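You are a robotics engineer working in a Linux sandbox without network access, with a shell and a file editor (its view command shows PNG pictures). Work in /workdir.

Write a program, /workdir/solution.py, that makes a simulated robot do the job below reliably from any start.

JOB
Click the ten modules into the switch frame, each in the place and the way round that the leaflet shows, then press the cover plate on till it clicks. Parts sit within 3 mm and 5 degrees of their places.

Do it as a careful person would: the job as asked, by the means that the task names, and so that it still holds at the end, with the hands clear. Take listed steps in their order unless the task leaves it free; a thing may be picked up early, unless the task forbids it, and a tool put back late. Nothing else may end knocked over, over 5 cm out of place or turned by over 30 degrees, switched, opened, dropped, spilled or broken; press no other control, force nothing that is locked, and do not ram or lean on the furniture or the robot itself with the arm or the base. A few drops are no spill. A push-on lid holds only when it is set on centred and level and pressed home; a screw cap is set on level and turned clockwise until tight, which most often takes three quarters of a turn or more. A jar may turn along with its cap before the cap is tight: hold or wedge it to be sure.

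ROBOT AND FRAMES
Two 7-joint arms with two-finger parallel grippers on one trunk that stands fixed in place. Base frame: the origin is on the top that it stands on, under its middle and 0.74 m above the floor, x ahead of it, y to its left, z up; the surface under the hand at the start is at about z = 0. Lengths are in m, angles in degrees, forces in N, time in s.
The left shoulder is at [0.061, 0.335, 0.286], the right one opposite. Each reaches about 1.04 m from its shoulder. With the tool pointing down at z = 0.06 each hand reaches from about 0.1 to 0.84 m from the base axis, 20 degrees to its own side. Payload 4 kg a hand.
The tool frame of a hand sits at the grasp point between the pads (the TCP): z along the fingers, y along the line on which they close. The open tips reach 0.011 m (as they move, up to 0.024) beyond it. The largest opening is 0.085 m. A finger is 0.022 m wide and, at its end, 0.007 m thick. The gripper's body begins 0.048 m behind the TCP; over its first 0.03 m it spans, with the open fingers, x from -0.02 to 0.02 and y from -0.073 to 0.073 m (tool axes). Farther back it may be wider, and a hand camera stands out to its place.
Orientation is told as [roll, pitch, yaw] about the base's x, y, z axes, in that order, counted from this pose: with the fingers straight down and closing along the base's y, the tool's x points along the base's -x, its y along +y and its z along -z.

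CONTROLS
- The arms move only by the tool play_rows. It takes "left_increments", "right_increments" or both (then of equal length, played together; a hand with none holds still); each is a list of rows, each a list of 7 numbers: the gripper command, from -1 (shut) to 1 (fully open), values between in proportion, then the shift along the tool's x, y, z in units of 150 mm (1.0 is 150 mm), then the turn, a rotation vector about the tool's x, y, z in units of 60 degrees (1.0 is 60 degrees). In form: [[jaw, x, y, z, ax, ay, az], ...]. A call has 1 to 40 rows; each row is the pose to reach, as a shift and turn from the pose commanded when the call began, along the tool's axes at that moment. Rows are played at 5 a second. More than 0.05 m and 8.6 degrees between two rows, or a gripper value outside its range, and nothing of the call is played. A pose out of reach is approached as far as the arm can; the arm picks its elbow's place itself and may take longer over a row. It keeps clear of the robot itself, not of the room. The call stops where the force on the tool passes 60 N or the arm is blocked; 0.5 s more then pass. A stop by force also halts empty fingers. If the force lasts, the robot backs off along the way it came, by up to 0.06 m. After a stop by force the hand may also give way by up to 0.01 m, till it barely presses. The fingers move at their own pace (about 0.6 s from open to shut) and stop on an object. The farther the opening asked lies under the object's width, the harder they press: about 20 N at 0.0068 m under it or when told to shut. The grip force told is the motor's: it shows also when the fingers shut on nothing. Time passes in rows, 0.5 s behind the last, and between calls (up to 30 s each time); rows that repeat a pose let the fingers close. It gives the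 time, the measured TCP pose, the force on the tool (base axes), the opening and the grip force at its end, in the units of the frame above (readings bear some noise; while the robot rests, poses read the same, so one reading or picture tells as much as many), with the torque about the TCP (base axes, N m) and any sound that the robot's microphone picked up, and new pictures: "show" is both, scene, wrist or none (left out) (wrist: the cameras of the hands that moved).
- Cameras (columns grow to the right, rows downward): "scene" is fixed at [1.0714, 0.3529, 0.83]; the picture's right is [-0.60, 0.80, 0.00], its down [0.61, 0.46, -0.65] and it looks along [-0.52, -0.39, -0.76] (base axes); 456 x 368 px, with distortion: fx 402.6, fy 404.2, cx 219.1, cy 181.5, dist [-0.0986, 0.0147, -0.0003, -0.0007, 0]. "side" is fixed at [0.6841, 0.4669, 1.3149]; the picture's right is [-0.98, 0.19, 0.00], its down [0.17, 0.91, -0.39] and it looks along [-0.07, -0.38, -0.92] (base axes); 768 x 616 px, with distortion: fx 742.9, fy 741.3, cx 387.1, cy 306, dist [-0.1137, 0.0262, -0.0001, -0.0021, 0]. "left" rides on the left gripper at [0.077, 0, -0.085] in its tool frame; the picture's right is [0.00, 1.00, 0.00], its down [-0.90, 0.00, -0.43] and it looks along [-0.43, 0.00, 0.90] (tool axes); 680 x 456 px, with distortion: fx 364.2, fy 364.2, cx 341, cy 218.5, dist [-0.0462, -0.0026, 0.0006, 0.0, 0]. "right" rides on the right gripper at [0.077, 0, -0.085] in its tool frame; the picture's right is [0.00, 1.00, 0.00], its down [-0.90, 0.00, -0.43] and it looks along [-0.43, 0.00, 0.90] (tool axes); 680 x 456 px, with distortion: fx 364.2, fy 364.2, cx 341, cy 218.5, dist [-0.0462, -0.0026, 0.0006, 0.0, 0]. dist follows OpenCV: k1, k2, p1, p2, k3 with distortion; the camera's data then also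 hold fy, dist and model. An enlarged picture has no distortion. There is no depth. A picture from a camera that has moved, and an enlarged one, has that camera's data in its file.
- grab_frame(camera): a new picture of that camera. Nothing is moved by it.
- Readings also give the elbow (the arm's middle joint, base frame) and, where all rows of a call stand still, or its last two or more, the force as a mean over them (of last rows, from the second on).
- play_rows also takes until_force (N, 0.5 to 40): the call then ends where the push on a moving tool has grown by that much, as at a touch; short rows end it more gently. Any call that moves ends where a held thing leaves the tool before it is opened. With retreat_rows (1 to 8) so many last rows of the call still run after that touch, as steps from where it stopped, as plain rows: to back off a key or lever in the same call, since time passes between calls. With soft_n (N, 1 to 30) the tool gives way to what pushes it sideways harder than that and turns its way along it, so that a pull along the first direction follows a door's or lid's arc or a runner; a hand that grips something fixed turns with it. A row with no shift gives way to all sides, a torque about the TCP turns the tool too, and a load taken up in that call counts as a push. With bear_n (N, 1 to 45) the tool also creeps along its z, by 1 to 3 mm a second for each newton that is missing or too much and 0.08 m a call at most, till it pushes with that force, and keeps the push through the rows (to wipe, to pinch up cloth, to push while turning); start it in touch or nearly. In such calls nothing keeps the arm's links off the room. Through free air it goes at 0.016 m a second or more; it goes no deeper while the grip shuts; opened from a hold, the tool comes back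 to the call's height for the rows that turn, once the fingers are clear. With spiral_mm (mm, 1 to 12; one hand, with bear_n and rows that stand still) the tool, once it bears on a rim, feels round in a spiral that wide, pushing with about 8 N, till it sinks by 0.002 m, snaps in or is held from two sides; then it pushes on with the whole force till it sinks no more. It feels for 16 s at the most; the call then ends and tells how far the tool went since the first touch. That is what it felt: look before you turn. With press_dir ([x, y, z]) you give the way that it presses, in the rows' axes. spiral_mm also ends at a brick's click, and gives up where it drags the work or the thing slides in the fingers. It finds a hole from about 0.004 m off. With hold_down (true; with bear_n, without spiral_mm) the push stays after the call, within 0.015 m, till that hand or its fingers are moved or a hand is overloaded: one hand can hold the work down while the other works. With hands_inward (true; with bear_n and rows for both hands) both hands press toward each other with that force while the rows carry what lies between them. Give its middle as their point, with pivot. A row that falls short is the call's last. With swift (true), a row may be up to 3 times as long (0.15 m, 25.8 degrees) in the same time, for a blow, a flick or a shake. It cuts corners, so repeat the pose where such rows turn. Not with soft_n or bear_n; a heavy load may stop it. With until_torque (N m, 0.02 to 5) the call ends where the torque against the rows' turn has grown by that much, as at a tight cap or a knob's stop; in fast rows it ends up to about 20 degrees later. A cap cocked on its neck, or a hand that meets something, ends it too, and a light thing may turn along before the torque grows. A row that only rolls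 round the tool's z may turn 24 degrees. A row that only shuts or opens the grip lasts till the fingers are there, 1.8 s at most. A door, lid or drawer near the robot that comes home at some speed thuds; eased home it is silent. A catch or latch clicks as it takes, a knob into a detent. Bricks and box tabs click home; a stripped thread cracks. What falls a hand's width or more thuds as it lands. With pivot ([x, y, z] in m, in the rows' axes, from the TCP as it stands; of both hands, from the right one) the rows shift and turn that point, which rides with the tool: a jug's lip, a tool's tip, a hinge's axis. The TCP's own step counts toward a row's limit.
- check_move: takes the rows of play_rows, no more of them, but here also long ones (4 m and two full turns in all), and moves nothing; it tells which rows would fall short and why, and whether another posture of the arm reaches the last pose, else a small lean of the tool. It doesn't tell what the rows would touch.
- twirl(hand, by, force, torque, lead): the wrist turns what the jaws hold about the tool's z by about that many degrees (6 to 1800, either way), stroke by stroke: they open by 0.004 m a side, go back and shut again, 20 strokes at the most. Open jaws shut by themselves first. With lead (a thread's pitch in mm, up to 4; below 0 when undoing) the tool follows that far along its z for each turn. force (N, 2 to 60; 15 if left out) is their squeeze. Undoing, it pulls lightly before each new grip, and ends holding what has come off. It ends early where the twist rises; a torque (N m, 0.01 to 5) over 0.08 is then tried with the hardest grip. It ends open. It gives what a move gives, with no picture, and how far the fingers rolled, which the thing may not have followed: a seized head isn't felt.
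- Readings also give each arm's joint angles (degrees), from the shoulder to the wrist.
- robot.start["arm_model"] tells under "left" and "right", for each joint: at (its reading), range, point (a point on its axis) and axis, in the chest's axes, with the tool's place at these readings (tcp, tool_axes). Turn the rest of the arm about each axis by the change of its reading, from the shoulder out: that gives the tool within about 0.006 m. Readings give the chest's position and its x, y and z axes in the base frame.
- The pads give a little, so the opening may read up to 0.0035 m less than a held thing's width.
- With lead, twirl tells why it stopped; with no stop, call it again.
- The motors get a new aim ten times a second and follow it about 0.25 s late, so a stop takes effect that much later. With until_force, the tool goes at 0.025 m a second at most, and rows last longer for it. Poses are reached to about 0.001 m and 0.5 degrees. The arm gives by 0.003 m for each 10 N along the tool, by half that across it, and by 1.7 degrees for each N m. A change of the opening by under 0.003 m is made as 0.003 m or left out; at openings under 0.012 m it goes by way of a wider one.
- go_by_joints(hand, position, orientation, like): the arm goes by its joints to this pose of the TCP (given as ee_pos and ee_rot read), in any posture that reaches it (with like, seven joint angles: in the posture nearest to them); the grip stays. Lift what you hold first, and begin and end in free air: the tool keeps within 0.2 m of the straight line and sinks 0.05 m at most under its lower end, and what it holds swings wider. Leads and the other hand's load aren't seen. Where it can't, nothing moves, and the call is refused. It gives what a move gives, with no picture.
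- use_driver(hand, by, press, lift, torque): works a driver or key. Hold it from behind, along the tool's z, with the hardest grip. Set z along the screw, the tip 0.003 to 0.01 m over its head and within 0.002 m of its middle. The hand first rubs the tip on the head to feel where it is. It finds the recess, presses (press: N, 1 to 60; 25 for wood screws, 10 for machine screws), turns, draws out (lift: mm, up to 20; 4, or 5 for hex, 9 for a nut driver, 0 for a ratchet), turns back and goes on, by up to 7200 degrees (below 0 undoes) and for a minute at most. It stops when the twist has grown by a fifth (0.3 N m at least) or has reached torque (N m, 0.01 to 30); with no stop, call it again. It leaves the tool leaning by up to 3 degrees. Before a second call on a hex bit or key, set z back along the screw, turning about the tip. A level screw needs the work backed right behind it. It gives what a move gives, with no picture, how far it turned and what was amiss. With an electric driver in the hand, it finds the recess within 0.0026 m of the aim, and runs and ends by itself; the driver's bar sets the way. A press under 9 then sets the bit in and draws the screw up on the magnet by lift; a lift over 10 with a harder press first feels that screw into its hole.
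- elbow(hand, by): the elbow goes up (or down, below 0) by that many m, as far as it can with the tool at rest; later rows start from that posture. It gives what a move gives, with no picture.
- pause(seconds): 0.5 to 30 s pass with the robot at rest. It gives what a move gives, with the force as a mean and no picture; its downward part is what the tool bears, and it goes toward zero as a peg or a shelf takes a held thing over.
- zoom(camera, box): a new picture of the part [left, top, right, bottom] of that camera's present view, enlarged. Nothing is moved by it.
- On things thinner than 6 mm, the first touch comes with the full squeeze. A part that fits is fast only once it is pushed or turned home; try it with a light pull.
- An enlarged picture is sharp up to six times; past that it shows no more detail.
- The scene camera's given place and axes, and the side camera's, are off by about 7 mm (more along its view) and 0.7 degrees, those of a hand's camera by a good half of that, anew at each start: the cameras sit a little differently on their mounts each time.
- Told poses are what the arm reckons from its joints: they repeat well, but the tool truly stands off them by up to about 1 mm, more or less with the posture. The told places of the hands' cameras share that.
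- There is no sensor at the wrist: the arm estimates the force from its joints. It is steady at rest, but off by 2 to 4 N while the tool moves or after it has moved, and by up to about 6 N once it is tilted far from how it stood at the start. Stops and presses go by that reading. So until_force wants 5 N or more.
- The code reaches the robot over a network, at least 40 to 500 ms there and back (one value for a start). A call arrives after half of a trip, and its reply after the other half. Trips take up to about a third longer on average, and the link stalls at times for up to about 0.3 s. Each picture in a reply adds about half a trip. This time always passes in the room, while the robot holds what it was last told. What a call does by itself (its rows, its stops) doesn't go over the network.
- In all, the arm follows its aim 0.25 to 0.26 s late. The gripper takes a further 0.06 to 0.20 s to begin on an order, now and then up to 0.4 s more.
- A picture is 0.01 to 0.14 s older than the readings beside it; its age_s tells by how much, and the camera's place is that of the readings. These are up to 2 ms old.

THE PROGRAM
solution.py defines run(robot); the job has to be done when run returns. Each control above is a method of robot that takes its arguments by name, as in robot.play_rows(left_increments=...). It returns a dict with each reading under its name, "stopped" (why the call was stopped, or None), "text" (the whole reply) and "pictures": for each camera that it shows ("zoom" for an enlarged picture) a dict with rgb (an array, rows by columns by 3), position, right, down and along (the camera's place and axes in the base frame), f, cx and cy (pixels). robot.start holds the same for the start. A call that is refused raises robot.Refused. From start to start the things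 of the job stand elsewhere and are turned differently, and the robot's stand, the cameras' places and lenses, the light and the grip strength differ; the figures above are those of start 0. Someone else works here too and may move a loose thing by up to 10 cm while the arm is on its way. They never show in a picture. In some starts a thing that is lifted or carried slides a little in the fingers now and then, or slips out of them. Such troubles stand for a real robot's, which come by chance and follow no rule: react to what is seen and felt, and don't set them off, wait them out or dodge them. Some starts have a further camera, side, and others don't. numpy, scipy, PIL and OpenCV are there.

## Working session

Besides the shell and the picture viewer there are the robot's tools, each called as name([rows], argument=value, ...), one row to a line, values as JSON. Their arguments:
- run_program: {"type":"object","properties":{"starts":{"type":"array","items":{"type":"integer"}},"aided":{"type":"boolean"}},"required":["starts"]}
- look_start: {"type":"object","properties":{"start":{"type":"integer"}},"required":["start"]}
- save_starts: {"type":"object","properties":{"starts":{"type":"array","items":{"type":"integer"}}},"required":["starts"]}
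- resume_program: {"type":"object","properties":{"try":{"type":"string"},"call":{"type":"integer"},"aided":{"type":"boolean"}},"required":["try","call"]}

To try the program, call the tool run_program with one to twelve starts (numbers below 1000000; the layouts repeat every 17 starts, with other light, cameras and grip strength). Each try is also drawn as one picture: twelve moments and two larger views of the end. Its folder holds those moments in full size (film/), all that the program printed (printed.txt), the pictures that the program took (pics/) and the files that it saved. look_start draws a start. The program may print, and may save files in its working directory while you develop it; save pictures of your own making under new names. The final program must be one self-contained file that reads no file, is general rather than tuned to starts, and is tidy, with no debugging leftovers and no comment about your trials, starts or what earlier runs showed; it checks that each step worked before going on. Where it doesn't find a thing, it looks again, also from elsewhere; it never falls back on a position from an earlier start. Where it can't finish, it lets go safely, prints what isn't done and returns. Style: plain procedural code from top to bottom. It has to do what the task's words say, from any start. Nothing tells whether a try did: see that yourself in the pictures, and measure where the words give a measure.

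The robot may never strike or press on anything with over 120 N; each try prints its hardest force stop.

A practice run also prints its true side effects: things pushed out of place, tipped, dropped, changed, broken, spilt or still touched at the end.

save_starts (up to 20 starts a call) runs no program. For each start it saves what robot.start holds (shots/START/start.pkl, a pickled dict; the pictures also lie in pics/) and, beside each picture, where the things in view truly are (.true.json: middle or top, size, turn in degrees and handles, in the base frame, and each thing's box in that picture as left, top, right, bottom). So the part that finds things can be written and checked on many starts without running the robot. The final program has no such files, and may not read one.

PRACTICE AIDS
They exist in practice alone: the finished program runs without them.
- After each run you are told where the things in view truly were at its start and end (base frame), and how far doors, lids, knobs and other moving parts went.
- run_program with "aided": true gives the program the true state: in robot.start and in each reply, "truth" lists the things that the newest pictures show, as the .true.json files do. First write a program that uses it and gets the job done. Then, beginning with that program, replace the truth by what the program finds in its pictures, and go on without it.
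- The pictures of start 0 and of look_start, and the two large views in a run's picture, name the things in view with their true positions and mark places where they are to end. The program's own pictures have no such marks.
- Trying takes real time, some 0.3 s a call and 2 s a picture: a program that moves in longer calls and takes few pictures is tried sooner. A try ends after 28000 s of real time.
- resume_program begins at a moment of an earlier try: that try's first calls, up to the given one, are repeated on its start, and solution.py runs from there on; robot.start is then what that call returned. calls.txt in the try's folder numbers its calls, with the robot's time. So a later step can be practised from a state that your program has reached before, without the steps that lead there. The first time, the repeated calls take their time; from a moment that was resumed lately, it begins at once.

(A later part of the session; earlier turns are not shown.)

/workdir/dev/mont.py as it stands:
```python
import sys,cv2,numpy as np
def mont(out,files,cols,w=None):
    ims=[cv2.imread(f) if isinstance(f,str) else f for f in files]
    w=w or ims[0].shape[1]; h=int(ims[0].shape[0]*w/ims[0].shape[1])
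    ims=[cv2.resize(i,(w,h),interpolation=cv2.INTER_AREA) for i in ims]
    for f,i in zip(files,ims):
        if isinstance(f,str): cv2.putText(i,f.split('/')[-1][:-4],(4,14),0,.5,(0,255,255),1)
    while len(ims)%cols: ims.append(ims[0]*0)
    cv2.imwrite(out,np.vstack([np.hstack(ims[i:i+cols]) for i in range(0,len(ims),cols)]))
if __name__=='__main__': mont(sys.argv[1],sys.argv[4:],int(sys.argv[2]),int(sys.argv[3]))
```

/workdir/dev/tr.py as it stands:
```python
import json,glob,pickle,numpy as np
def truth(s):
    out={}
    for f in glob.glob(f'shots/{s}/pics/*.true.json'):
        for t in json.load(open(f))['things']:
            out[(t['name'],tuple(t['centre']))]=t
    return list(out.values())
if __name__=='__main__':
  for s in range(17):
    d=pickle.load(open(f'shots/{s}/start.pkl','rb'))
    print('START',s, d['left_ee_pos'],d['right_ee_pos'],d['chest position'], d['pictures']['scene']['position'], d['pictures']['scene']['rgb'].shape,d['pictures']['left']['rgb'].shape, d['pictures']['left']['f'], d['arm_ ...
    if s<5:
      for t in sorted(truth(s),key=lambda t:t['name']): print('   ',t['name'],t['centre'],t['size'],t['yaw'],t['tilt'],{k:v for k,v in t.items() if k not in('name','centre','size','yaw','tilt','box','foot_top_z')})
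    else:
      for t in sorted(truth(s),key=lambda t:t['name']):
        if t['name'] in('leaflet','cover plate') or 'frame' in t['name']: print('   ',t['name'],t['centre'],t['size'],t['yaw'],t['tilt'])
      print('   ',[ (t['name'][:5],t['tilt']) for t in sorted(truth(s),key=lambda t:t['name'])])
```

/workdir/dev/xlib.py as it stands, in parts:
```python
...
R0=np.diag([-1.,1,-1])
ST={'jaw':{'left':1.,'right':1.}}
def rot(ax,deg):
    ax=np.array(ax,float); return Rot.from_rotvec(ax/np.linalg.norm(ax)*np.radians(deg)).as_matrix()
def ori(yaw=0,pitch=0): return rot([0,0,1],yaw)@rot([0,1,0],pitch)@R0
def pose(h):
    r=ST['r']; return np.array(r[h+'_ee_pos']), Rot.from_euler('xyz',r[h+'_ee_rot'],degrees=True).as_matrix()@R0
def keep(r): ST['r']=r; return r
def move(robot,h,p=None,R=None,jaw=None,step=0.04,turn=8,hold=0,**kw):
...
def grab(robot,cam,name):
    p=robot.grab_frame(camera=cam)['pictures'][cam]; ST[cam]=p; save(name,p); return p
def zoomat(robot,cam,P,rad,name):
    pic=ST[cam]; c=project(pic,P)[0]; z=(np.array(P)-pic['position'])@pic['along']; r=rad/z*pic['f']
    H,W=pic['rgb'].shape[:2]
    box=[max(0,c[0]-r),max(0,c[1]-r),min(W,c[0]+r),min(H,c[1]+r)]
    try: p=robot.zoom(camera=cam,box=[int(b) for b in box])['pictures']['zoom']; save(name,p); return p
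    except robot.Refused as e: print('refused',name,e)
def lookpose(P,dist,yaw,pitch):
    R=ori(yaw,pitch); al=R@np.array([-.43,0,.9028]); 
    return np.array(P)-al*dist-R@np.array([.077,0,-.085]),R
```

View /workdir/view/a.png

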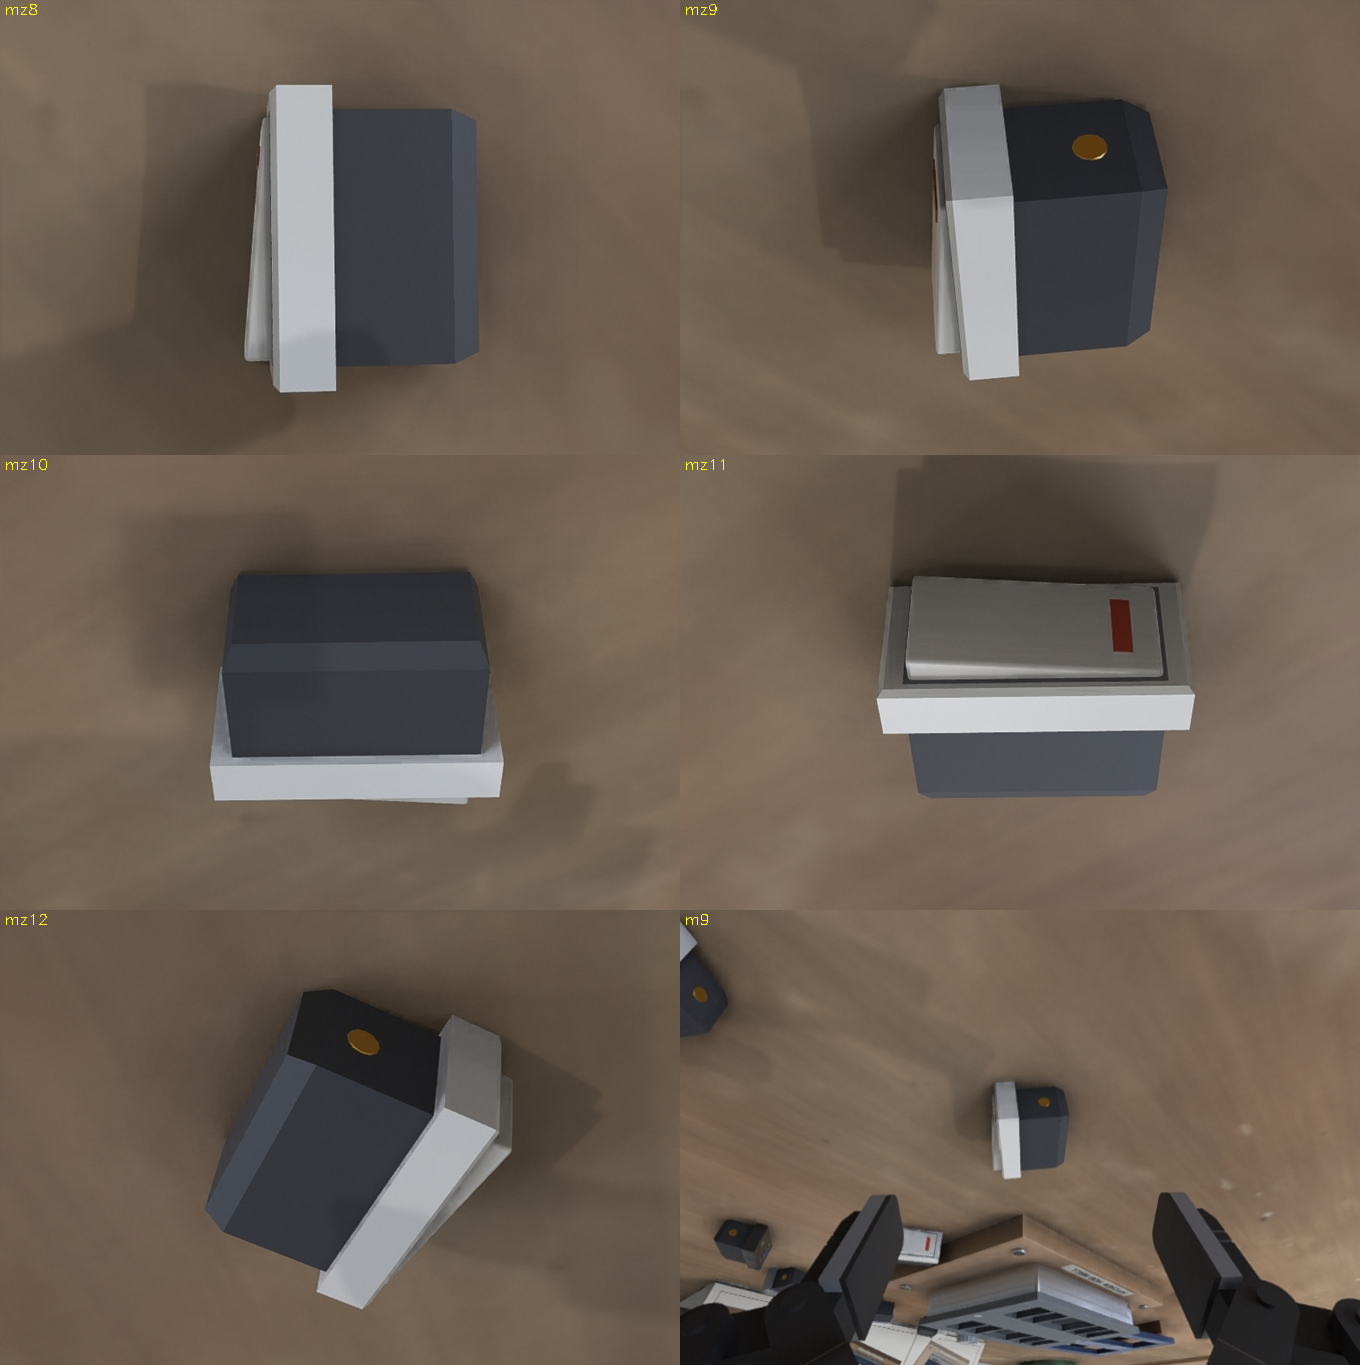

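View /workdir/view/b.png

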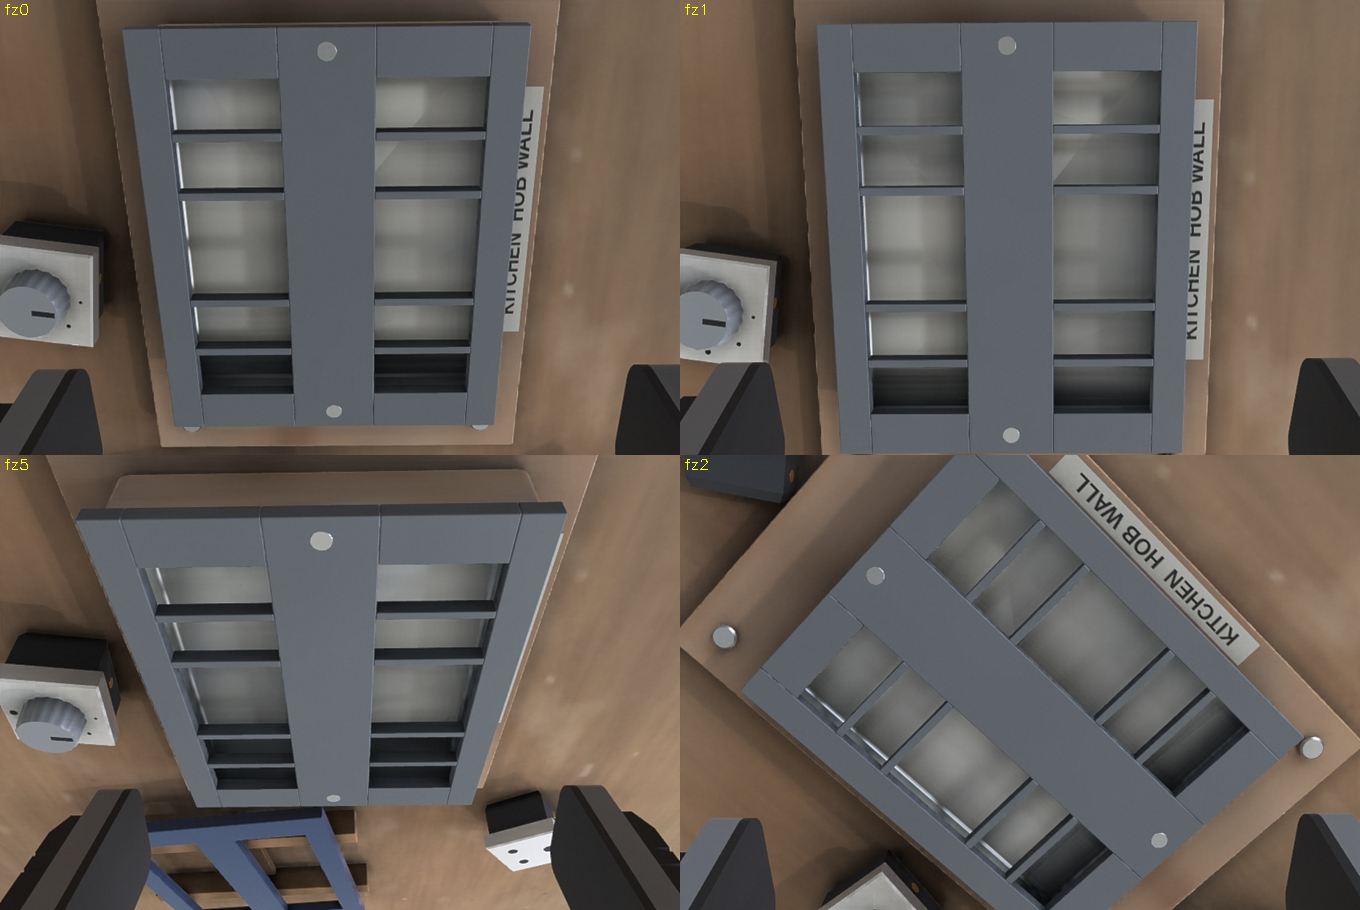

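```bash
cd /workdir; R=runs/003_start0; python3 dev/mont.py view/a.png 3 600 $R/g0.png $R/g5.png $R/g8.png $R/g9.png $R/g10.png $R/g11.png
```

```text
(no output)
```

View /workdir/view/a.png

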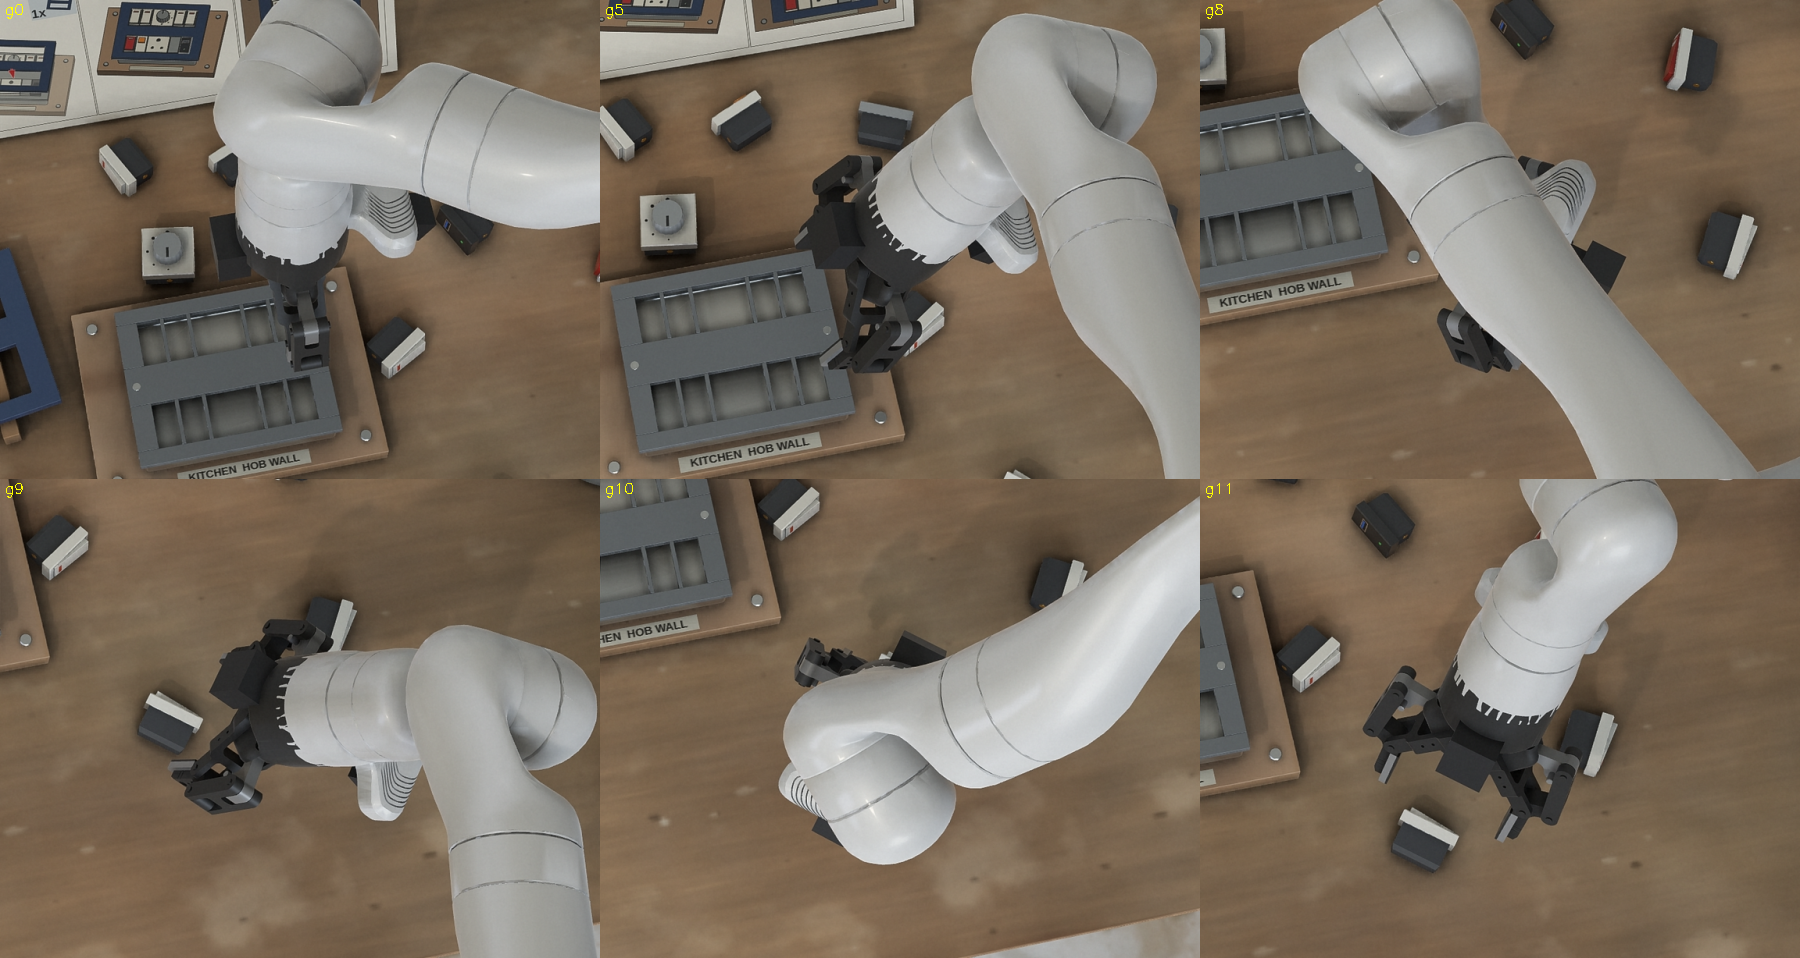

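```bash
cd /workdir; cat > dev/kin0.py <<'E'
import pickle,numpy as np
from scipy.spatial.transform import Rotation as Rot
for s in (0,5,16):
  d=pickle.load(open(f'shots/{s}/start.pkl','rb'))
  for h in('left','right'):
    m=d['arm_model'][h]; P=np.array(m['point']+[m['tcp']]); A=np.array(m['axis']); T=np.array(m['tool_axes']).T
    for i in range(7):
        R=Rot.from_rotvec(A[i]/np.linalg.norm(A[i])*np.radians(-m['at'][i])).as_matrix()
        P[i+1:]=(P[i+1:]-P[i])@R.T+P[i]; A[i+1:]=A[i+1:]@R.T; T=R@T
    print(s,h,np.round(P,4).tolist(),np.round(A,2).tolist(),np.round(T,2).tolist())
E
python3 dev/kin0.py; python3 - <<'E'
import sys; sys.path.insert(0,'/workdir/dev')
import os; os.chdir('/workdir')
from tr import truth
for s in (13,16):
  for t in sorted(truth(s),key=lambda t:t['name']): print('   ',t['name'],t['centre'],t['size'],t['yaw'],t['tilt'])
E
```

```text
0 left [[0.06, 0.33, -0.1283], [0.06, 0.3354, 0.0], [0.06, 0.3418, 0.2104], [0.06, 0.3354, 0.4208], [0.06, 0.329, 0.6293], [0.06, 0.3288, 0.7352], [0.06, 0.3287, 0.9027], [0.0599, 0.3287, 1.0447]] [[0.0, 0.0, -1.0], [-0.0, 1.0, 0.0], [0.0, -0.0, 1.0], [-0.0, 1.0, 0.0], [-0.0, -0.0, 1.0], [0.0, 1.0, 0.0], [-0.0, 0.0, 1.0]] [[-1.0, 0.0, -0.0], [-0.0, -1.0, 0.0], [-0.0, 0.0, 1.0]]
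0 right [[0.06, -0.33, -0.1283], [0.06, -0.3353, 0.0], [0.06, -0.3417, 0.2105], [0.06, -0.3353, 0.4208], [0.06, -0.329, 0.6292], [0.06, -0.3287, 0.7352], [0.06, -0.3286, 0.9027], [0.06, -0.3285, 1.0447]] [[0.0, 0.0, 1.0], [-0.0, 1.0, 0.0], [-0.0, -0.0, -1.0], [-0.0, 1.0, -0.0], [-0.0, 0.0, -1.0], [-0.0, 1.0, -0.0], [-0.0, -0.0, -1.0]] [[-1.0, 0.0, 0.0], [-0.0, -1.0, 0.0], [0.0, 0.0, 1.0]]
5 left [[0.06, 0.33, -0.1283], [0.06, 0.3354, 0.0], [0.06, 0.3417, 0.2104], [0.06, 0.3354, 0.4208], [0.0599, 0.3291, 0.6292], [0.0599, 0.3288, 0.7351], [0.0599, 0.3286, 0.9025], [0.0599, 0.3287, 1.0446]] [[0.0, 0.0, -1.0], [-0.0, 1.0, 0.0], [0.0, 0.0, 1.0], [-0.0, 1.0, -0.0], [-0.0, -0.0, 1.0], [-0.0, 1.0, 0.0], [-0.0, 0.0, 1.0]] [[-1.0, 0.0, -0.0], [-0.0, -1.0, 0.0], [-0.0, 0.0, 1.0]]
5 right [[0.06, -0.33, -0.1283], [0.06, -0.3354, -0.0], [0.06, -0.3417, 0.2104], [0.0601, -0.3354, 0.4208], [0.0601, -0.329, 0.6293], [0.0601, -0.3288, 0.7352], [0.0601, -0.3286, 0.9027], [0.0601, -0.3286, 1.0447]] [[0.0, 0.0, 1.0], [0.0, 1.0, 0.0], [-0.0, -0.0, -1.0], [0.0, 1.0, 0.0], [-0.0, 0.0, -1.0], [0.0, 1.0, 0.0], [-0.0, 0.0, -1.0]] [[-1.0, -0.0, 0.0], [0.0, -1.0, -0.0], [0.0, -0.0, 1.0]]
16 left [[0.06, 0.33, -0.1283], [0.06, 0.3354, 0.0], [0.06, 0.3417, 0.2104], [0.06, 0.3353, 0.4207], [0.06, 0.3289, 0.6292], [0.06, 0.3287, 0.7351], [0.06, 0.3285, 0.9026], [0.0599, 0.3285, 1.0446]] [[0.0, 0.0, -1.0], [-0.0, 1.0, 0.0], [-0.0, -0.0, 1.0], [-0.0, 1.0, 0.0], [0.0, -0.0, 1.0], [-0.0, 1.0, 0.0], [-0.0, -0.0, 1.0]] [[-1.0, 0.0, -0.0], [-0.0, -1.0, -0.0], [-0.0, -0.0, 1.0]]
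16 right [[0.06, -0.33, -0.1283], [0.06, -0.3354, 0.0], [0.06, -0.3417, 0.2104], [0.0599, -0.3353, 0.4208], [0.0599, -0.3289, 0.6292], [0.0599, -0.3288, 0.7351], [0.0598, -0.3286, 0.9025], [0.0598, -0.3286, 1.0446]] [[0.0, 0.0, 1.0], [0.0, 1.0, 0.0], [0.0, -0.0, -1.0], [0.0, 1.0, -0.0], [0.0, -0.0, -1.0], [-0.0, 1.0, -0.0], [0.0, -0.0, -1.0]] [[-1.0, 0.0, -0.0], [-0.0, -1.0, 0.0], [-0.0, 0.0, 1.0]]
    batten rest [0.642, -0.063, 0.009] [0.104, 0.17, 0.018] 179.0 0
    blank module [0.203, -0.161, 0.01] [0.022, 0.045, 0.031] -129.0 85
    charger module [0.269, 0.181, 0.01] [0.022, 0.045, 0.031] 167.0 85
    cover plate [0.642, -0.063, 0.022] [0.178, 0.148, 0.008] -178.0 0
    fan regulator [0.261, 0.066, 0.022] [0.044, 0.045, 0.043] -164.0 0
    indicator module [0.276, -0.047, 0.011] [0.022, 0.045, 0.034] 85.0 85
    leaflet [0.419, -0.353, 0.133] [0.42, 0.193, 0.265] 179.0 0
    light switch [0.538, -0.191, 0.011] [0.022, 0.045, 0.035] 35.0 85
    light switch [0.132, -0.08, 0.011] [0.022, 0.045, 0.035] 174.0 85
    light switch [0.103, -0.154, 0.011] [0.022, 0.045, 0.035] -171.0 85
    light switch [0.384, -0.184, 0.011] [0.022, 0.045, 0.035] 42.0 85
    power switch [0.408, -0.106, 0.011] [0.022, 0.045, 0.035] -105.0 85
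    socket module [0.568, 0.182, 0.016] [0.044, 0.045, 0.031] -51.0 0
    batten rest [0.547, 0.419, 0.009] [0.104, 0.17, 0.018] -153.0 0
    blank module [0.405, -0.201, 0.01] [0.022, 0.045, 0.031] -50.0 85
    charger module [0.209, 0.136, 0.01] [0.022, 0.045, 0.031] 139.0 85
    cover plate [0.547, 0.419, 0.022] [0.178, 0.148, 0.008] -150.0 0
    fan regulator [0.07, -0.097, 0.022] [0.044, 0.045, 0.043] 145.0 0
    indicator module [0.379, -0.013, 0.011] [0.022, 0.045, 0.034] 58.0 85
    insulating tape roll [0.31, -0.366, 0.009] [0.058, 0.058, 0.018] -135.0 0
    leaflet [0.613, -0.019, 0.133] [0.42, 0.193, 0.265] -135.0 0
    light switch [0.332, 0.073, 0.011] [0.022, 0.045, 0.035] -31.0 85
    light switch [0.125, 0.116, 0.011] [0.022, 0.045, 0.035] 18.0 85
    light switch [0.504, 0.139, 0.011] [0.022, 0.045, 0.035] 136.0 85
    light switch [0.162, 0.01, 0.011] [0.022, 0.045, 0.035] 88.0 85
    power switch [0.396, 0.103, 0.011] [0.022, 0.045, 0.035] -167.0 85
    socket module [0.562, 0.2, 0.016] [0.044, 0.045, 0.031] -169.0 0
```

save_starts(starts=[17,18,19,30,33,34,35,50,1000,1001,1002,54321])

```text
shots/17: start.pkl, pics/000_scene.true.json, pics/000_right.true.json, pics/000_left.true.json, pics/000_side.true.json
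shots/18: start.pkl, pics/000_scene.true.json, pics/000_right.true.json, pics/000_left.true.json, pics/000_side.true.json
shots/19: start.pkl, pics/000_scene.true.json, pics/000_right.true.json, pics/000_left.true.json, pics/000_side.true.json
shots/30: start.pkl, pics/000_scene.true.json, pics/000_right.true.json, pics/000_left.true.json, pics/000_side.true.json
shots/33: start.pkl, pics/000_scene.true.json, pics/000_right.true.json, pics/000_left.true.json, pics/000_side.true.json
shots/34: start.pkl, pics/000_scene.true.json, pics/000_right.true.json, pics/000_left.true.json, pics/000_side.true.json
shots/35: start.pkl, pics/000_scene.true.json, pics/000_right.true.json, pics/000_left.true.json, pics/000_side.true.json
shots/50: start.pkl, pics/000_scene.true.json, pics/000_right.true.json, pics/000_left.true.json, pics/000_side.true.json
shots/1000: start.pkl, pics/000_scene.true.json, pics/000_right.true.json, pics/000_left.true.json, pics/000_side.true.json
shots/1001: start.pkl, pics/000_scene.true.json, pics/000_right.true.json, pics/000_left.true.json, pics/000_side.true.json
shots/1002: start.pkl, pics/000_scene.true.json, pics/000_right.true.json, pics/000_left.true.json, pics/000_side.true.json
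shots/54321: start.pkl, pics/000_scene.true.json, pics/000_right.true.json, pics/000_left.true.json, pics/000_side.true.json
```

```bash
cd /workdir; python3 - <<'E'
import sys; sys.path.insert(0,'/workdir/dev')
from tr import truth
import pickle,cv2,numpy as np
for s in (0,17,34,1,18,35,13,30,16,33,50):
  d=pickle.load(open(f'shots/{s}/start.pkl','rb'))
  print(s,[ (t['centre'],t['yaw']) for t in sorted(truth(s),key=lambda t:t['name']) if t['name'][:3] in('bla','cov','lea')], d['left_ee_pos'],d['pictures']['scene']['position'],d['pictures']['left']['f'],d['pictures']['left']['cx'],d['pictures']['left']['dist'])
from mont import mont
mont('view/a.png',[f'shots/{s}/pics/000_left.png' for s in (17,18,19,30,33,34,35,50,1000,1001,1002,54321)],4,450)
E
```

```text
0 [([0.458, -0.158, 0.01], 66.0), ([0.858, -0.045, 0.022], -171.0), ([0.62, -0.346, 0.133], -180.0)] [0.436, 0.1455, 0.308] [1.0714 0.3529 0.83  ] 364.2 341.0 [-0.0462 -0.0026  0.0006  0.      0.    ]
17 [([0.458, -0.158, 0.01], 66.0), ([0.858, -0.045, 0.022], -171.0), ([0.62, -0.346, 0.133], -180.0)] [0.4391, 0.1354, 0.2951] [1.0764 0.3731 0.815 ] 364.2 341.0 [-0.0462 -0.0026  0.0006  0.      0.    ]
34 [([0.458, -0.158, 0.01], 66.0), ([0.858, -0.045, 0.022], -171.0), ([0.62, -0.347, 0.133], -180.0)] [0.4539, 0.0747, 0.3639] [1.2774 0.158  0.7058] 364.2 341.0 [-0.0462 -0.0026  0.0006  0.      0.    ]
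1 [([0.346, -0.152, 0.01], -170.0), ([0.907, -0.132, 0.022], -164.0), ([0.679, -0.346, 0.133], -178.0)] [0.4403, 0.1321, 0.2545] [1.2988 0.4308 0.7149] 364.2 341.0 [-0.0462 -0.0026  0.0006  0.      0.    ]
18 [([0.346, -0.152, 0.01], -170.0), ([0.907, -0.131, 0.022], -164.0), ([0.679, -0.345, 0.133], -178.0)] [0.4542, 0.0738, 0.3594] [1.2807 0.3996 0.7613] 364.2 341.0 [-0.0462 -0.0026  0.0006  0.      0.    ]
35 [([0.346, -0.152, 0.01], -170.0), ([0.907, -0.131, 0.022], -164.0), ([0.679, -0.345, 0.133], -178.0)] [0.4533, 0.0761, 0.3428] [1.5424 0.5853 0.9061] 364.2 341.0 [-0.0462 -0.0026  0.0006  0.      0.    ]
13 [([0.203, -0.161, 0.01], -129.0), ([0.642, -0.063, 0.022], -178.0), ([0.419, -0.353, 0.133], 179.0)] [0.5397, 0.0668, 0.2833] [-0.0588  0.279   0.8174] 364.2 341.0 [-0.0462 -0.0026  0.0006  0.      0.    ]
30 [([0.203, -0.161, 0.01], -129.0), ([0.642, -0.063, 0.022], -179.0), ([0.419, -0.353, 0.133], 179.0)] [0.4522, 0.0843, 0.3478] [-0.0635  0.3011  0.8399] 364.2 341.0 [-0.0462 -0.0026  0.0006  0.      0.    ]
16 [([0.405, -0.201, 0.01], -50.0), ([0.547, 0.419, 0.022], -150.0), ([0.613, -0.019, 0.133], -135.0)] [0.5715, 0.3991, 0.254] [-0.8278 -0.2809  1.2782] 364.2 341.0 [-0.0462 -0.0026  0.0006  0.      0.    ]
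33 [([0.405, -0.201, 0.01], -50.0), ([0.547, 0.419, 0.022], -150.0), ([0.613, -0.019, 0.133], -135.0)] [0.4681, 0.2761, 0.357] [-0.5431  0.0804  1.0813] 364.2 341.0 [-0.0462 -0.0026  0.0006  0.      0.    ]
50 [([0.405, -0.201, 0.01], -50.0), ([0.547, 0.419, 0.022], -150.0), ([0.613, -0.019, 0.133], -135.0)] [0.4723, 0.2686, 0.2605] [-0.7066  0.1186  0.8804] 364.2 341.0 [-0.0462 -0.0026  0.0006  0.      0.    ]
```

View /workdir/view/a.png

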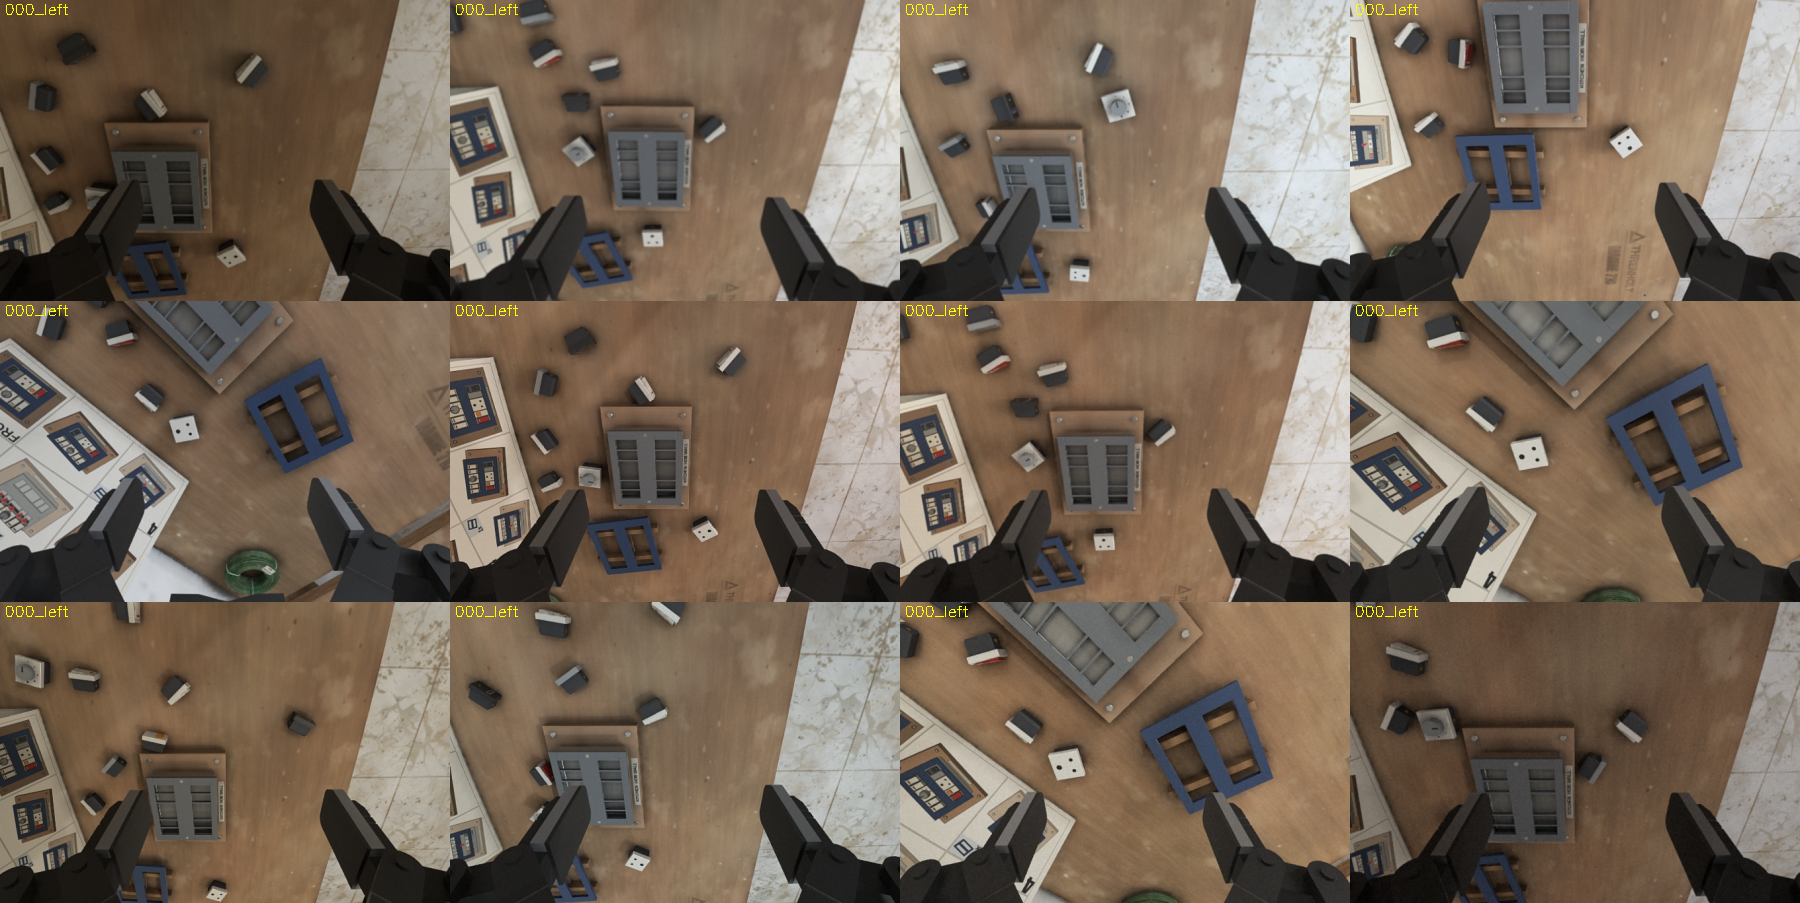

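```bash
cd /workdir; cat > dev/xkin.py <<'E'
ARM={}
def load_arm(start):
    for h in('left','right'):
        m=start['arm_model'][h]; P=np.array(m['point']+[m['tcp']]); A=np.array(m['axis']); T=np.array(m['tool_axes']).T
        for i in range(7):
            R=rot(A[i],-m['at'][i]); P[i+1:]=(P[i+1:]-P[i])@R.T+P[i]; A[i+1:]=A[i+1:]@R.T; T=R@T
        ARM[h]=dict(P=P+start['chest position'],A=np.round(A),T=np.round(T),lim=np.array(m['range']),sg=np.round(A).sum(1))
def postures(h,p,R):
    a=ARM[h]; P=a['P']; S=np.array([P[0,0],P[0,1],P[1,2]]); l1,l2,l3=P[3,2]-P[1,2],P[5,2]-P[3,2],P[7,2]-P[5,2]
    d=p-l3*R[:,2]-S; n=np.linalg.norm(d)
    if n>l1+l2-.004 or n<.2: return np.zeros((0,7))
    u=d/n; v=np.array([0,0,1.])-u*u[2]; v/=np.linalg.norm(v); w=np.cross(u,v)
    c=(l1*l1+n*n-l2*l2)/(2*n); psi=np.radians(np.arange(-90,91,10.))[:,None]
    E=c*u+np.sqrt(l1*l1-c*c)*(np.cos(psi)*v+np.sin(psi)*w)
    zu=E/l1; zf=(d-E)/l2; y=np.cross(zu,zf); y/=np.linalg.norm(y,axis=1)[:,None]
    U=np.stack([np.cross(y,zu),y,zu],2); F=np.stack([np.cross(y,zf),y,zf],2)
    s=Rot.from_matrix(U).as_euler('ZYZ',degrees=True); t=Rot.from_matrix(F.transpose(0,2,1)@R@a['T'].T).as_euler('ZYZ',degrees=True)
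    e=np.degrees(np.arccos(np.sum(zu*zf,1)))[:,None]
    fl=lambda x:x*[1,-1,1]+[180,0,180]
    Q=np.vstack([np.hstack([i,e,j]) for i in(s,fl(s)) for j in(t,fl(t))])*a['sg']
    Q=(Q+180)%360-180
    return Q[np.all((Q>a['lim'][:,0]+6)&(Q<a['lim'][:,1]-6),1)]
def go(robot,h,p,R):
    p=np.array(p,float); Q=postures(h,p,R); q0=np.array(ST['r'][h+'_joint angles'])
    if not len(Q): print('no posture',p); return None
    el=np.cos(np.radians(Q[:,1]))
    q=Q[np.argmin(np.abs(Q-q0).sum(1)*.2-300*el)]
    t=ST['r']['t']
    try: r=keep(robot.go_by_joints(hand=h,position=[float(x) for x in p],orientation=[float(x) for x in Rot.from_matrix(R@R0).as_euler('xyz',degrees=True)],like=[float(x) for x in q]))
    except robot.Refused as e: print('REFUSED',e); return None
    p1,R1=pose(h)
    print(h,'go',np.round(p,3),'dt',round(r['t']-t,1),'dq',np.abs(q-q0).max().round(),'err',np.round((p1-p)*1e3,1),round(np.degrees(Rot.from_matrix(R1.T@R).magnitude()),2),'dJ',np.round(r[h+'_joint angles']-q,0),'q',q.round(),r['stopped'])
    return r
E
cat dev/xlib.py dev/xkin.py > solution.py; cat >> solution.py <<'E'
def run(robot):
    keep(robot.start); ST['side']=robot.start['pictures']['side']; load_arm(robot.start)
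    T=np.array([0.38,-0.12,0.2])
    go(robot,'right',T,ori(0,0)); print(ST['r']['text'])
    go(robot,'left',*lookpose(T+[0,0,.1],.4,90,-64.5))
    n=0
    for yaw,jaw in [(0,1),(0,0.05),(90,1),(90,0.05),(90,-.5),(90,-1),(180,1)]:
        go(robot,'right',T,ori(yaw,0)); move(robot,'right',jaw=jaw,hold=3)
        grab(robot,'left',f'p{n}'); zoomat(robot,'left',T+[0,0,.1],.135,f'pz{n}'); zoomat(robot,'left',T+[0,0,.03],.065,f'py{n}'); pickle.dump(pose('right'),open(f'pr{n}.pk','wb'))
        grab(robot,'right',f'r{n}')
        n+=1
    go(robot,'right',[.25,-.25,.35],ori(0,0))
    go(robot,'left',[.4,.15,.25],ori(0,0))
    C=np.array([0.858,-0.045,.022]); n=0
    for yaw,pitch,dist in [(-20,-30,.3),(-40,-45,.25),(-60,-40,.25),(-10,-48,.3)]:
        if go(robot,'left',*lookpose(C,dist,yaw,pitch)):
            grab(robot,'left',f'c{n}'); zoomat(robot,'left',C,.08,f'cz{n}')
        n+=1
    go(robot,'left',[.4,.15,.25],ori(0,0))
    for M,yaw,pitch in [([.264,-.028,.011],90,0),([.386,-.086,.01],-100,0),([.458,-.158,.01],-30,0),([.572,-.186,.011],-60,-10),([.649,-.1,.04],-40,-20),([.799,.147,.03],-20,-20)]:
        if go(robot,'left',*lookpose(M,.22,yaw,pitch)):
            grab(robot,'left',f'c{n}'); zoomat(robot,'left',M,.035,f'cz{n}')
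        n+=1
E
```

```text
(no output)
```

run_program(starts=[0])

```text
start 0: the program ran to its end; ended at 139 s after 76 calls; force stops 0; side effects: none; picture: runs/005_start0/film.png
truly, at the start (base frame, m): light switch middle [0.473, 0.016, 0.011], turned -56.0 degrees; light switch middle [0.421, 0.175, 0.011], turned 51.0 degrees; fan regulator middle [0.649, -0.1, 0.022], turned -8.0 degrees; light switch middle [0.278, 0.123, 0.011], turned -32.0 degrees; light switch middle [0.671, -0.198, 0.011], turned -153.0 degrees; power switch middle [0.264, -0.028, 0.011], turned 156.0 degrees; indicator module middle [0.572, -0.186, 0.011], turned 115.0 degrees; socket module middle [0.799, 0.147, 0.016], turned 34.0 degrees; blank module middle [0.458, -0.158, 0.01], turned 66.0 degrees; charger module middle [0.386, -0.086, 0.01], turned -154.0 degrees; cover plate middle [0.858, -0.045, 0.022], turned -171.0 degrees; leaflet middle [0.62, -0.346, 0.133], turned -180.0 degrees; insulating tape roll middle [0.16, -0.378, 0.009], turned -180.0 degrees
truly, at the end (base frame, m): light switch middle [0.473, 0.016, 0.011], turned -56.0 degrees; light switch middle [0.421, 0.175, 0.011], turned 51.0 degrees; fan regulator middle [0.649, -0.1, 0.022], turned -8.0 degrees; light switch middle [0.278, 0.123, 0.011], turned -32.0 degrees; light switch middle [0.671, -0.198, 0.011], turned -153.0 degrees; power switch middle [0.264, -0.028, 0.011], turned 156.0 degrees; indicator module middle [0.572, -0.186, 0.011], turned 115.0 degrees; socket module middle [0.799, 0.147, 0.016], turned 34.0 degrees; blank module middle [0.458, -0.158, 0.01], turned 66.0 degrees; charger module middle [0.386, -0.086, 0.01], turned -154.0 degrees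; cover plate middle [0.858, -0.045, 0.022], turned -171.0 degrees; batten rest middle [0.858, -0.045, 0.009], turned -174.0 degrees; insulating tape roll middle [0.16, -0.378, 0.009], turned -180.0 degrees
  12.   19.  -28.  107.   10.   56. -134.] None
right to [ 0.3798 -0.1196  0.2001] err [0. 0. 0.] 0.0 J [14.3, 19.0, -24.3, 106.9, 9.2, 55.8, -132.4] F [1.2, -0.6, 0.4] gap 0.0 None
refused py5 -26 is not a number from 0 to 680
right go [ 0.38 -0.12  0.2 ] dt 6.5 dq 88.0 err [-0.4  0.1  0.1] 0.17 dJ [ 0.  1.  0. -1.  1.  0. -0.] q [ 12.  19. -28. 107.  10.  56. -44.] None
right to [ 0.3796 -0.1199  0.2001] err [ 0.   0.  -0.1] 0.1 J [11.9, 19.7, -27.7, 106.6, 10.9, 56.4, -44.3] F [-0.1, 1.3, 1.7] gap 0.0852 None
refused py6 -26 is not a number from 0 to 680
right go [ 0.25 -0.25  0.35] dt 12.1 dq 201.0 err [0.1 0.3 0.1] 0.14 dJ [ 2.  0.  2. -0.  0. -0. -1.] q [ 23. -15.  -0. 111.   0.  84. 157.] None
left go [0.4  0.15 0.25] dt 1.4 dq 14.0 err [-0.4  0.  -0.4] 0.1 dJ [-0.  1. -0. -1.  1. -0. -0.] q [  3.  16. -32. 102.   9.  65. 142.] None
left go [0.728 0.002 0.157] dt 2.6 dq 32.0 err [-0.1 -0.4 -0.4] 0.2 dJ [ 0.  0.  1. -0. -1. -0.  0.] q [ 21.  48. -13.  70.  24.  35. 156.] None
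left go [0.765 0.033 0.1  ] dt 5.4 dq 77.0 err [ 0.7  0.2 -0.1] 0.35 dJ [ 1.  0.  1. -0. -1. -1.  0.] q [ 16.  53.   0.  82. 100. -17.  97.] None
left go [0.801 0.054 0.11 ] dt 3.2 dq 36.0 err [-0.3 -0.1 -0.4] 0.32 dJ [ 1. -0.  2.  0. -2. -1.  1.] q [  9.  61.   0.  55. 135. -45.  78.] None
left go [ 0.688 -0.015  0.108] dt 4.9 dq 67.0 err [-0.2 -0.1  0.1] 0.17 dJ [-0.  0. -0. -0.  0.  0. -0.] q [ 37.  48.   0.  95. 110.  21.  50.] None
left go [0.4  0.15 0.25] dt 7.0 dq 110.0 err [ 0.   0.4 -0.2] 0.22 dJ [-3.  0. -3. -0.  1. -0. -1.] q [ 28.  14.   0. 102.   0.  65. 152.] None
left go [ 0.264 -0.046  0.125] dt 7.2 dq 123.0 err [ 0.3  0.5 -0.1] 0.28 dJ [-1.  0. -1. -0.  1.  0. -0.] q [ 62.  29.   0. 106.   0.  46.  28.] None
left go [ 0.389 -0.069  0.124] dt 9.4 dq 158.0 err [0.2 0.1 0.1] 0.3 dJ [ 1. -0.  2.  0. -2.  0.  2.] q [  50.   38.    0.   87.    0.   54. -130.] None
left go [ 0.443 -0.149  0.124] dt 15.9 dq 288.0 err [ 0.3  0.3 -0.5] 0.33 dJ [-0.  0.  0. -0. -0.  0.  0.] q [ 51.  50.   0.  63.   0.  67. 159.] None
left go [ 0.553 -0.154  0.12 ] dt 17.6 dq 321.0 err [0.3 0.  0.2] 0.22 dJ [ 0.  0.  1. -0. -1.  0.  1.] q [  43.   55.    0.   55.   -3.   61. -162.] None
left go [ 0.607 -0.064  0.141] dt 2.6 dq 20.0 err [ 0.2  0.4 -0.2] 0.22 dJ [ 0. -0.  1.  1. -2.  0.  1.] q [  42.   45.   14.   75.  -18.   42. -163.] None
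left go [0.747 0.166 0.131] dt 2.8 dq 24.0 err [-0.3  0.2 -0. ] 0.32 dJ [ 0. -0.  0.  0. -0.  1.  0.] q [  18.   50.   13.   67.  -18.   45. -161.] None
```

```bash
cd /workdir; R=runs/004_start0; grep -v "^right to" $R/printed.txt | cut -c1-220; python3 dev/mont.py view/a.png 2 680 $R/pz0.png $R/pz2.png $R/py1.png $R/py3.png $R/py4.png $R/py5.png; python3 dev/mont.py view/b.png 3 600 $R/cz?.png
```

```text
grep: runs/004_start0/printed.txt: No such file or directory
[ WARN:0@0.010] global loadsave.cpp:275 findDecoder imread_('runs/004_start0/pz0.png'): can't open/read file: check file path/integrity
[ WARN:0@0.010] global loadsave.cpp:275 findDecoder imread_('runs/004_start0/pz2.png'): can't open/read file: check file path/integrity
[ WARN:0@0.010] global loadsave.cpp:275 findDecoder imread_('runs/004_start0/py1.png'): can't open/read file: check file path/integrity
[ WARN:0@0.010] global loadsave.cpp:275 findDecoder imread_('runs/004_start0/py3.png'): can't open/read file: check file path/integrity
[ WARN:0@0.010] global loadsave.cpp:275 findDecoder imread_('runs/004_start0/py4.png'): can't open/read file: check file path/integrity
[ WARN:0@0.010] global loadsave.cpp:275 findDecoder imread_('runs/004_start0/py5.png'): can't open/read file: check file path/integrity
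Traceback (most recent call last):
  File "/workdir/dev/mont.py", line 10, in <module>
    if __name__=='__main__': mont(sys.argv[1],sys.argv[4:],int(sys.argv[2]),int(sys.argv[3]))
                             ~~~~^^^^^^^^^^^^^^^^^^^^^^^^^^^^^^^^^^^^^^^^^^^^^^^^^^^^^^^^^^^^
  File "/workdir/dev/mont.py", line 4, in mont
    w=w or ims[0].shape[1]; h=int(ims[0].shape[0]*w/ims[0].shape[1])
                                  ^^^^^^^^^^^^
AttributeError: 'NoneType' object has no attribute 'shape'
[ WARN:0@0.010] global loadsave.cpp:275 findDecoder imread_('runs/004_start0/cz?.png'): can't open/read file: check file path/integrity
Traceback (most recent call last):
  File "/workdir/dev/mont.py", line 10, in <module>
    if __name__=='__main__': mont(sys.argv[1],sys.argv[4:],int(sys.argv[2]),int(sys.argv[3]))
                             ~~~~^^^^^^^^^^^^^^^^^^^^^^^^^^^^^^^^^^^^^^^^^^^^^^^^^^^^^^^^^^^^
  File "/workdir/dev/mont.py", line 4, in mont
    w=w or ims[0].shape[1]; h=int(ims[0].shape[0]*w/ims[0].shape[1])
                                  ^^^^^^^^^^^^
AttributeError: 'NoneType' object has no attribute 'shape'
```

```bash
cd /workdir; R=runs/005_start0; head -32 $R/printed.txt | cut -c1-220; python3 dev/mont.py view/a.png 2 680 $R/p0.png $R/p2.png $R/pz0.png $R/pz2.png; python3 dev/mont.py view/b.png 3 600 $R/cz?.png
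```

```text
right go [ 0.38 -0.12  0.2 ] dt 2.2 dq 32.0 err [-0.2  0.3 -0.1] 0.14 dJ [-1.  1. -1. -1.  1. -0. -1.] q [ 12.  19. -28. 107.  10.  56. 136.] None
t: 2.2
left_ee_pos: [0.436, 0.1455, 0.3079]
left_ee_rot: [0.0, 0.0, 0.1]
left_contact_force: [0.0, -0.1, 0.0]
left_moment: [0.01, 0.0, 0.0]
left_finger_gap: 0.0852
left_finger_force: 0.1
left_joint angles: [8.3, 17.4, -24.0, 87.3, 7.1, 76.9, 147.0]
left_elbow: [0.1832, 0.318, 0.6881]
right_ee_pos: [0.3798, -0.1197, 0.1999]
right_ee_rot: [0.0, -0.1, 0.1]
right_contact_force: [1.4, -0.5, -0.2]
right_moment: [0.09, 0.43, -0.03]
right_finger_gap: 0.0852
right_finger_force: 0.1
right_joint angles: [11.1, 19.8, -28.7, 106.8, 11.3, 56.1, 135.3]
right_elbow: [0.198, -0.3091, 0.6831]
chest position: [0.0001, 0.0001, 0.2856]
chest axes: [[1.0, 0.0, 0.0], [0.0, 1.0, 0.0], [0.0, 0.0, 1.0]]
no posture [ 0.38       -0.4101204   0.33312712]
right go [ 0.38 -0.12  0.2 ] dt 0.9 dq 1.0 err [0.1 0.1 0.3] 0.17 dJ [-1.  1. -1. -1.  1. -0. -0.] q [ 12.  19. -28. 107.  10.  56. 136.] None
right to [ 0.3801 -0.1199  0.2003] err [ 0.   0.  -0.1] 0.0 J [11.0, 19.7, -28.8, 106.8, 11.3, 56.1, 135.4] F [1.4, -0.4, 0.0] gap 0.0852 None
refused py0 -26 is not a number from 0 to 680
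right go [ 0.38 -0.12  0.2 ] dt 2.1 dq 1.0 err [0.1 0.1 0.2] 0.17 dJ [-1.  1. -1. -1.  1. -0. -0.] q [ 12.  19. -28. 107.  10.  56. 136.] None
right to [ 0.3801 -0.1199  0.2002] err [0. 0. 0.] 0.0 J [11.0, 19.7, -28.8, 106.8, 11.3, 56.1, 135.4] F [1.5, -0.4, -0.2] gap 0.0452 None
refused py1 -26 is not a number from 0 to 680
right go [ 0.38 -0.12  0.2 ] dt 15.5 dq 270.0 err [-0.2  0.4  0.1] 0.3 dJ [ 2.  0.  3. -1. -1. -0.  2.] q [  12.   19.  -28.  107.   10.   56. -134.] None
right to [ 0.3798 -0.1196  0.2001] err [0. 0. 0.] 0.0 J [14.3, 19.0, -24.3, 106.9, 9.2, 55.8, -132.4] F [1.1, -0.7, 0.5] gap 0.0852 None
refused py2 -26 is not a number from 0 to 680
right go [ 0.38 -0.12  0.2 ] dt 2.0 dq 3.0 err [-0.2  0.4  0.1] 0.3 dJ [ 2.  0.  3. -1. -1. -0.  2.] q [  12.   19.  -28.  107.   10.   56. -134.] None
right to [ 0.3798 -0.1196  0.2001] err [0. 0. 0.] 0.0 J [14.3, 19.0, -24.3, 106.9, 9.2, 55.8, -132.4] F [1.1, -0.6, 0.4] gap 0.0452 None
```

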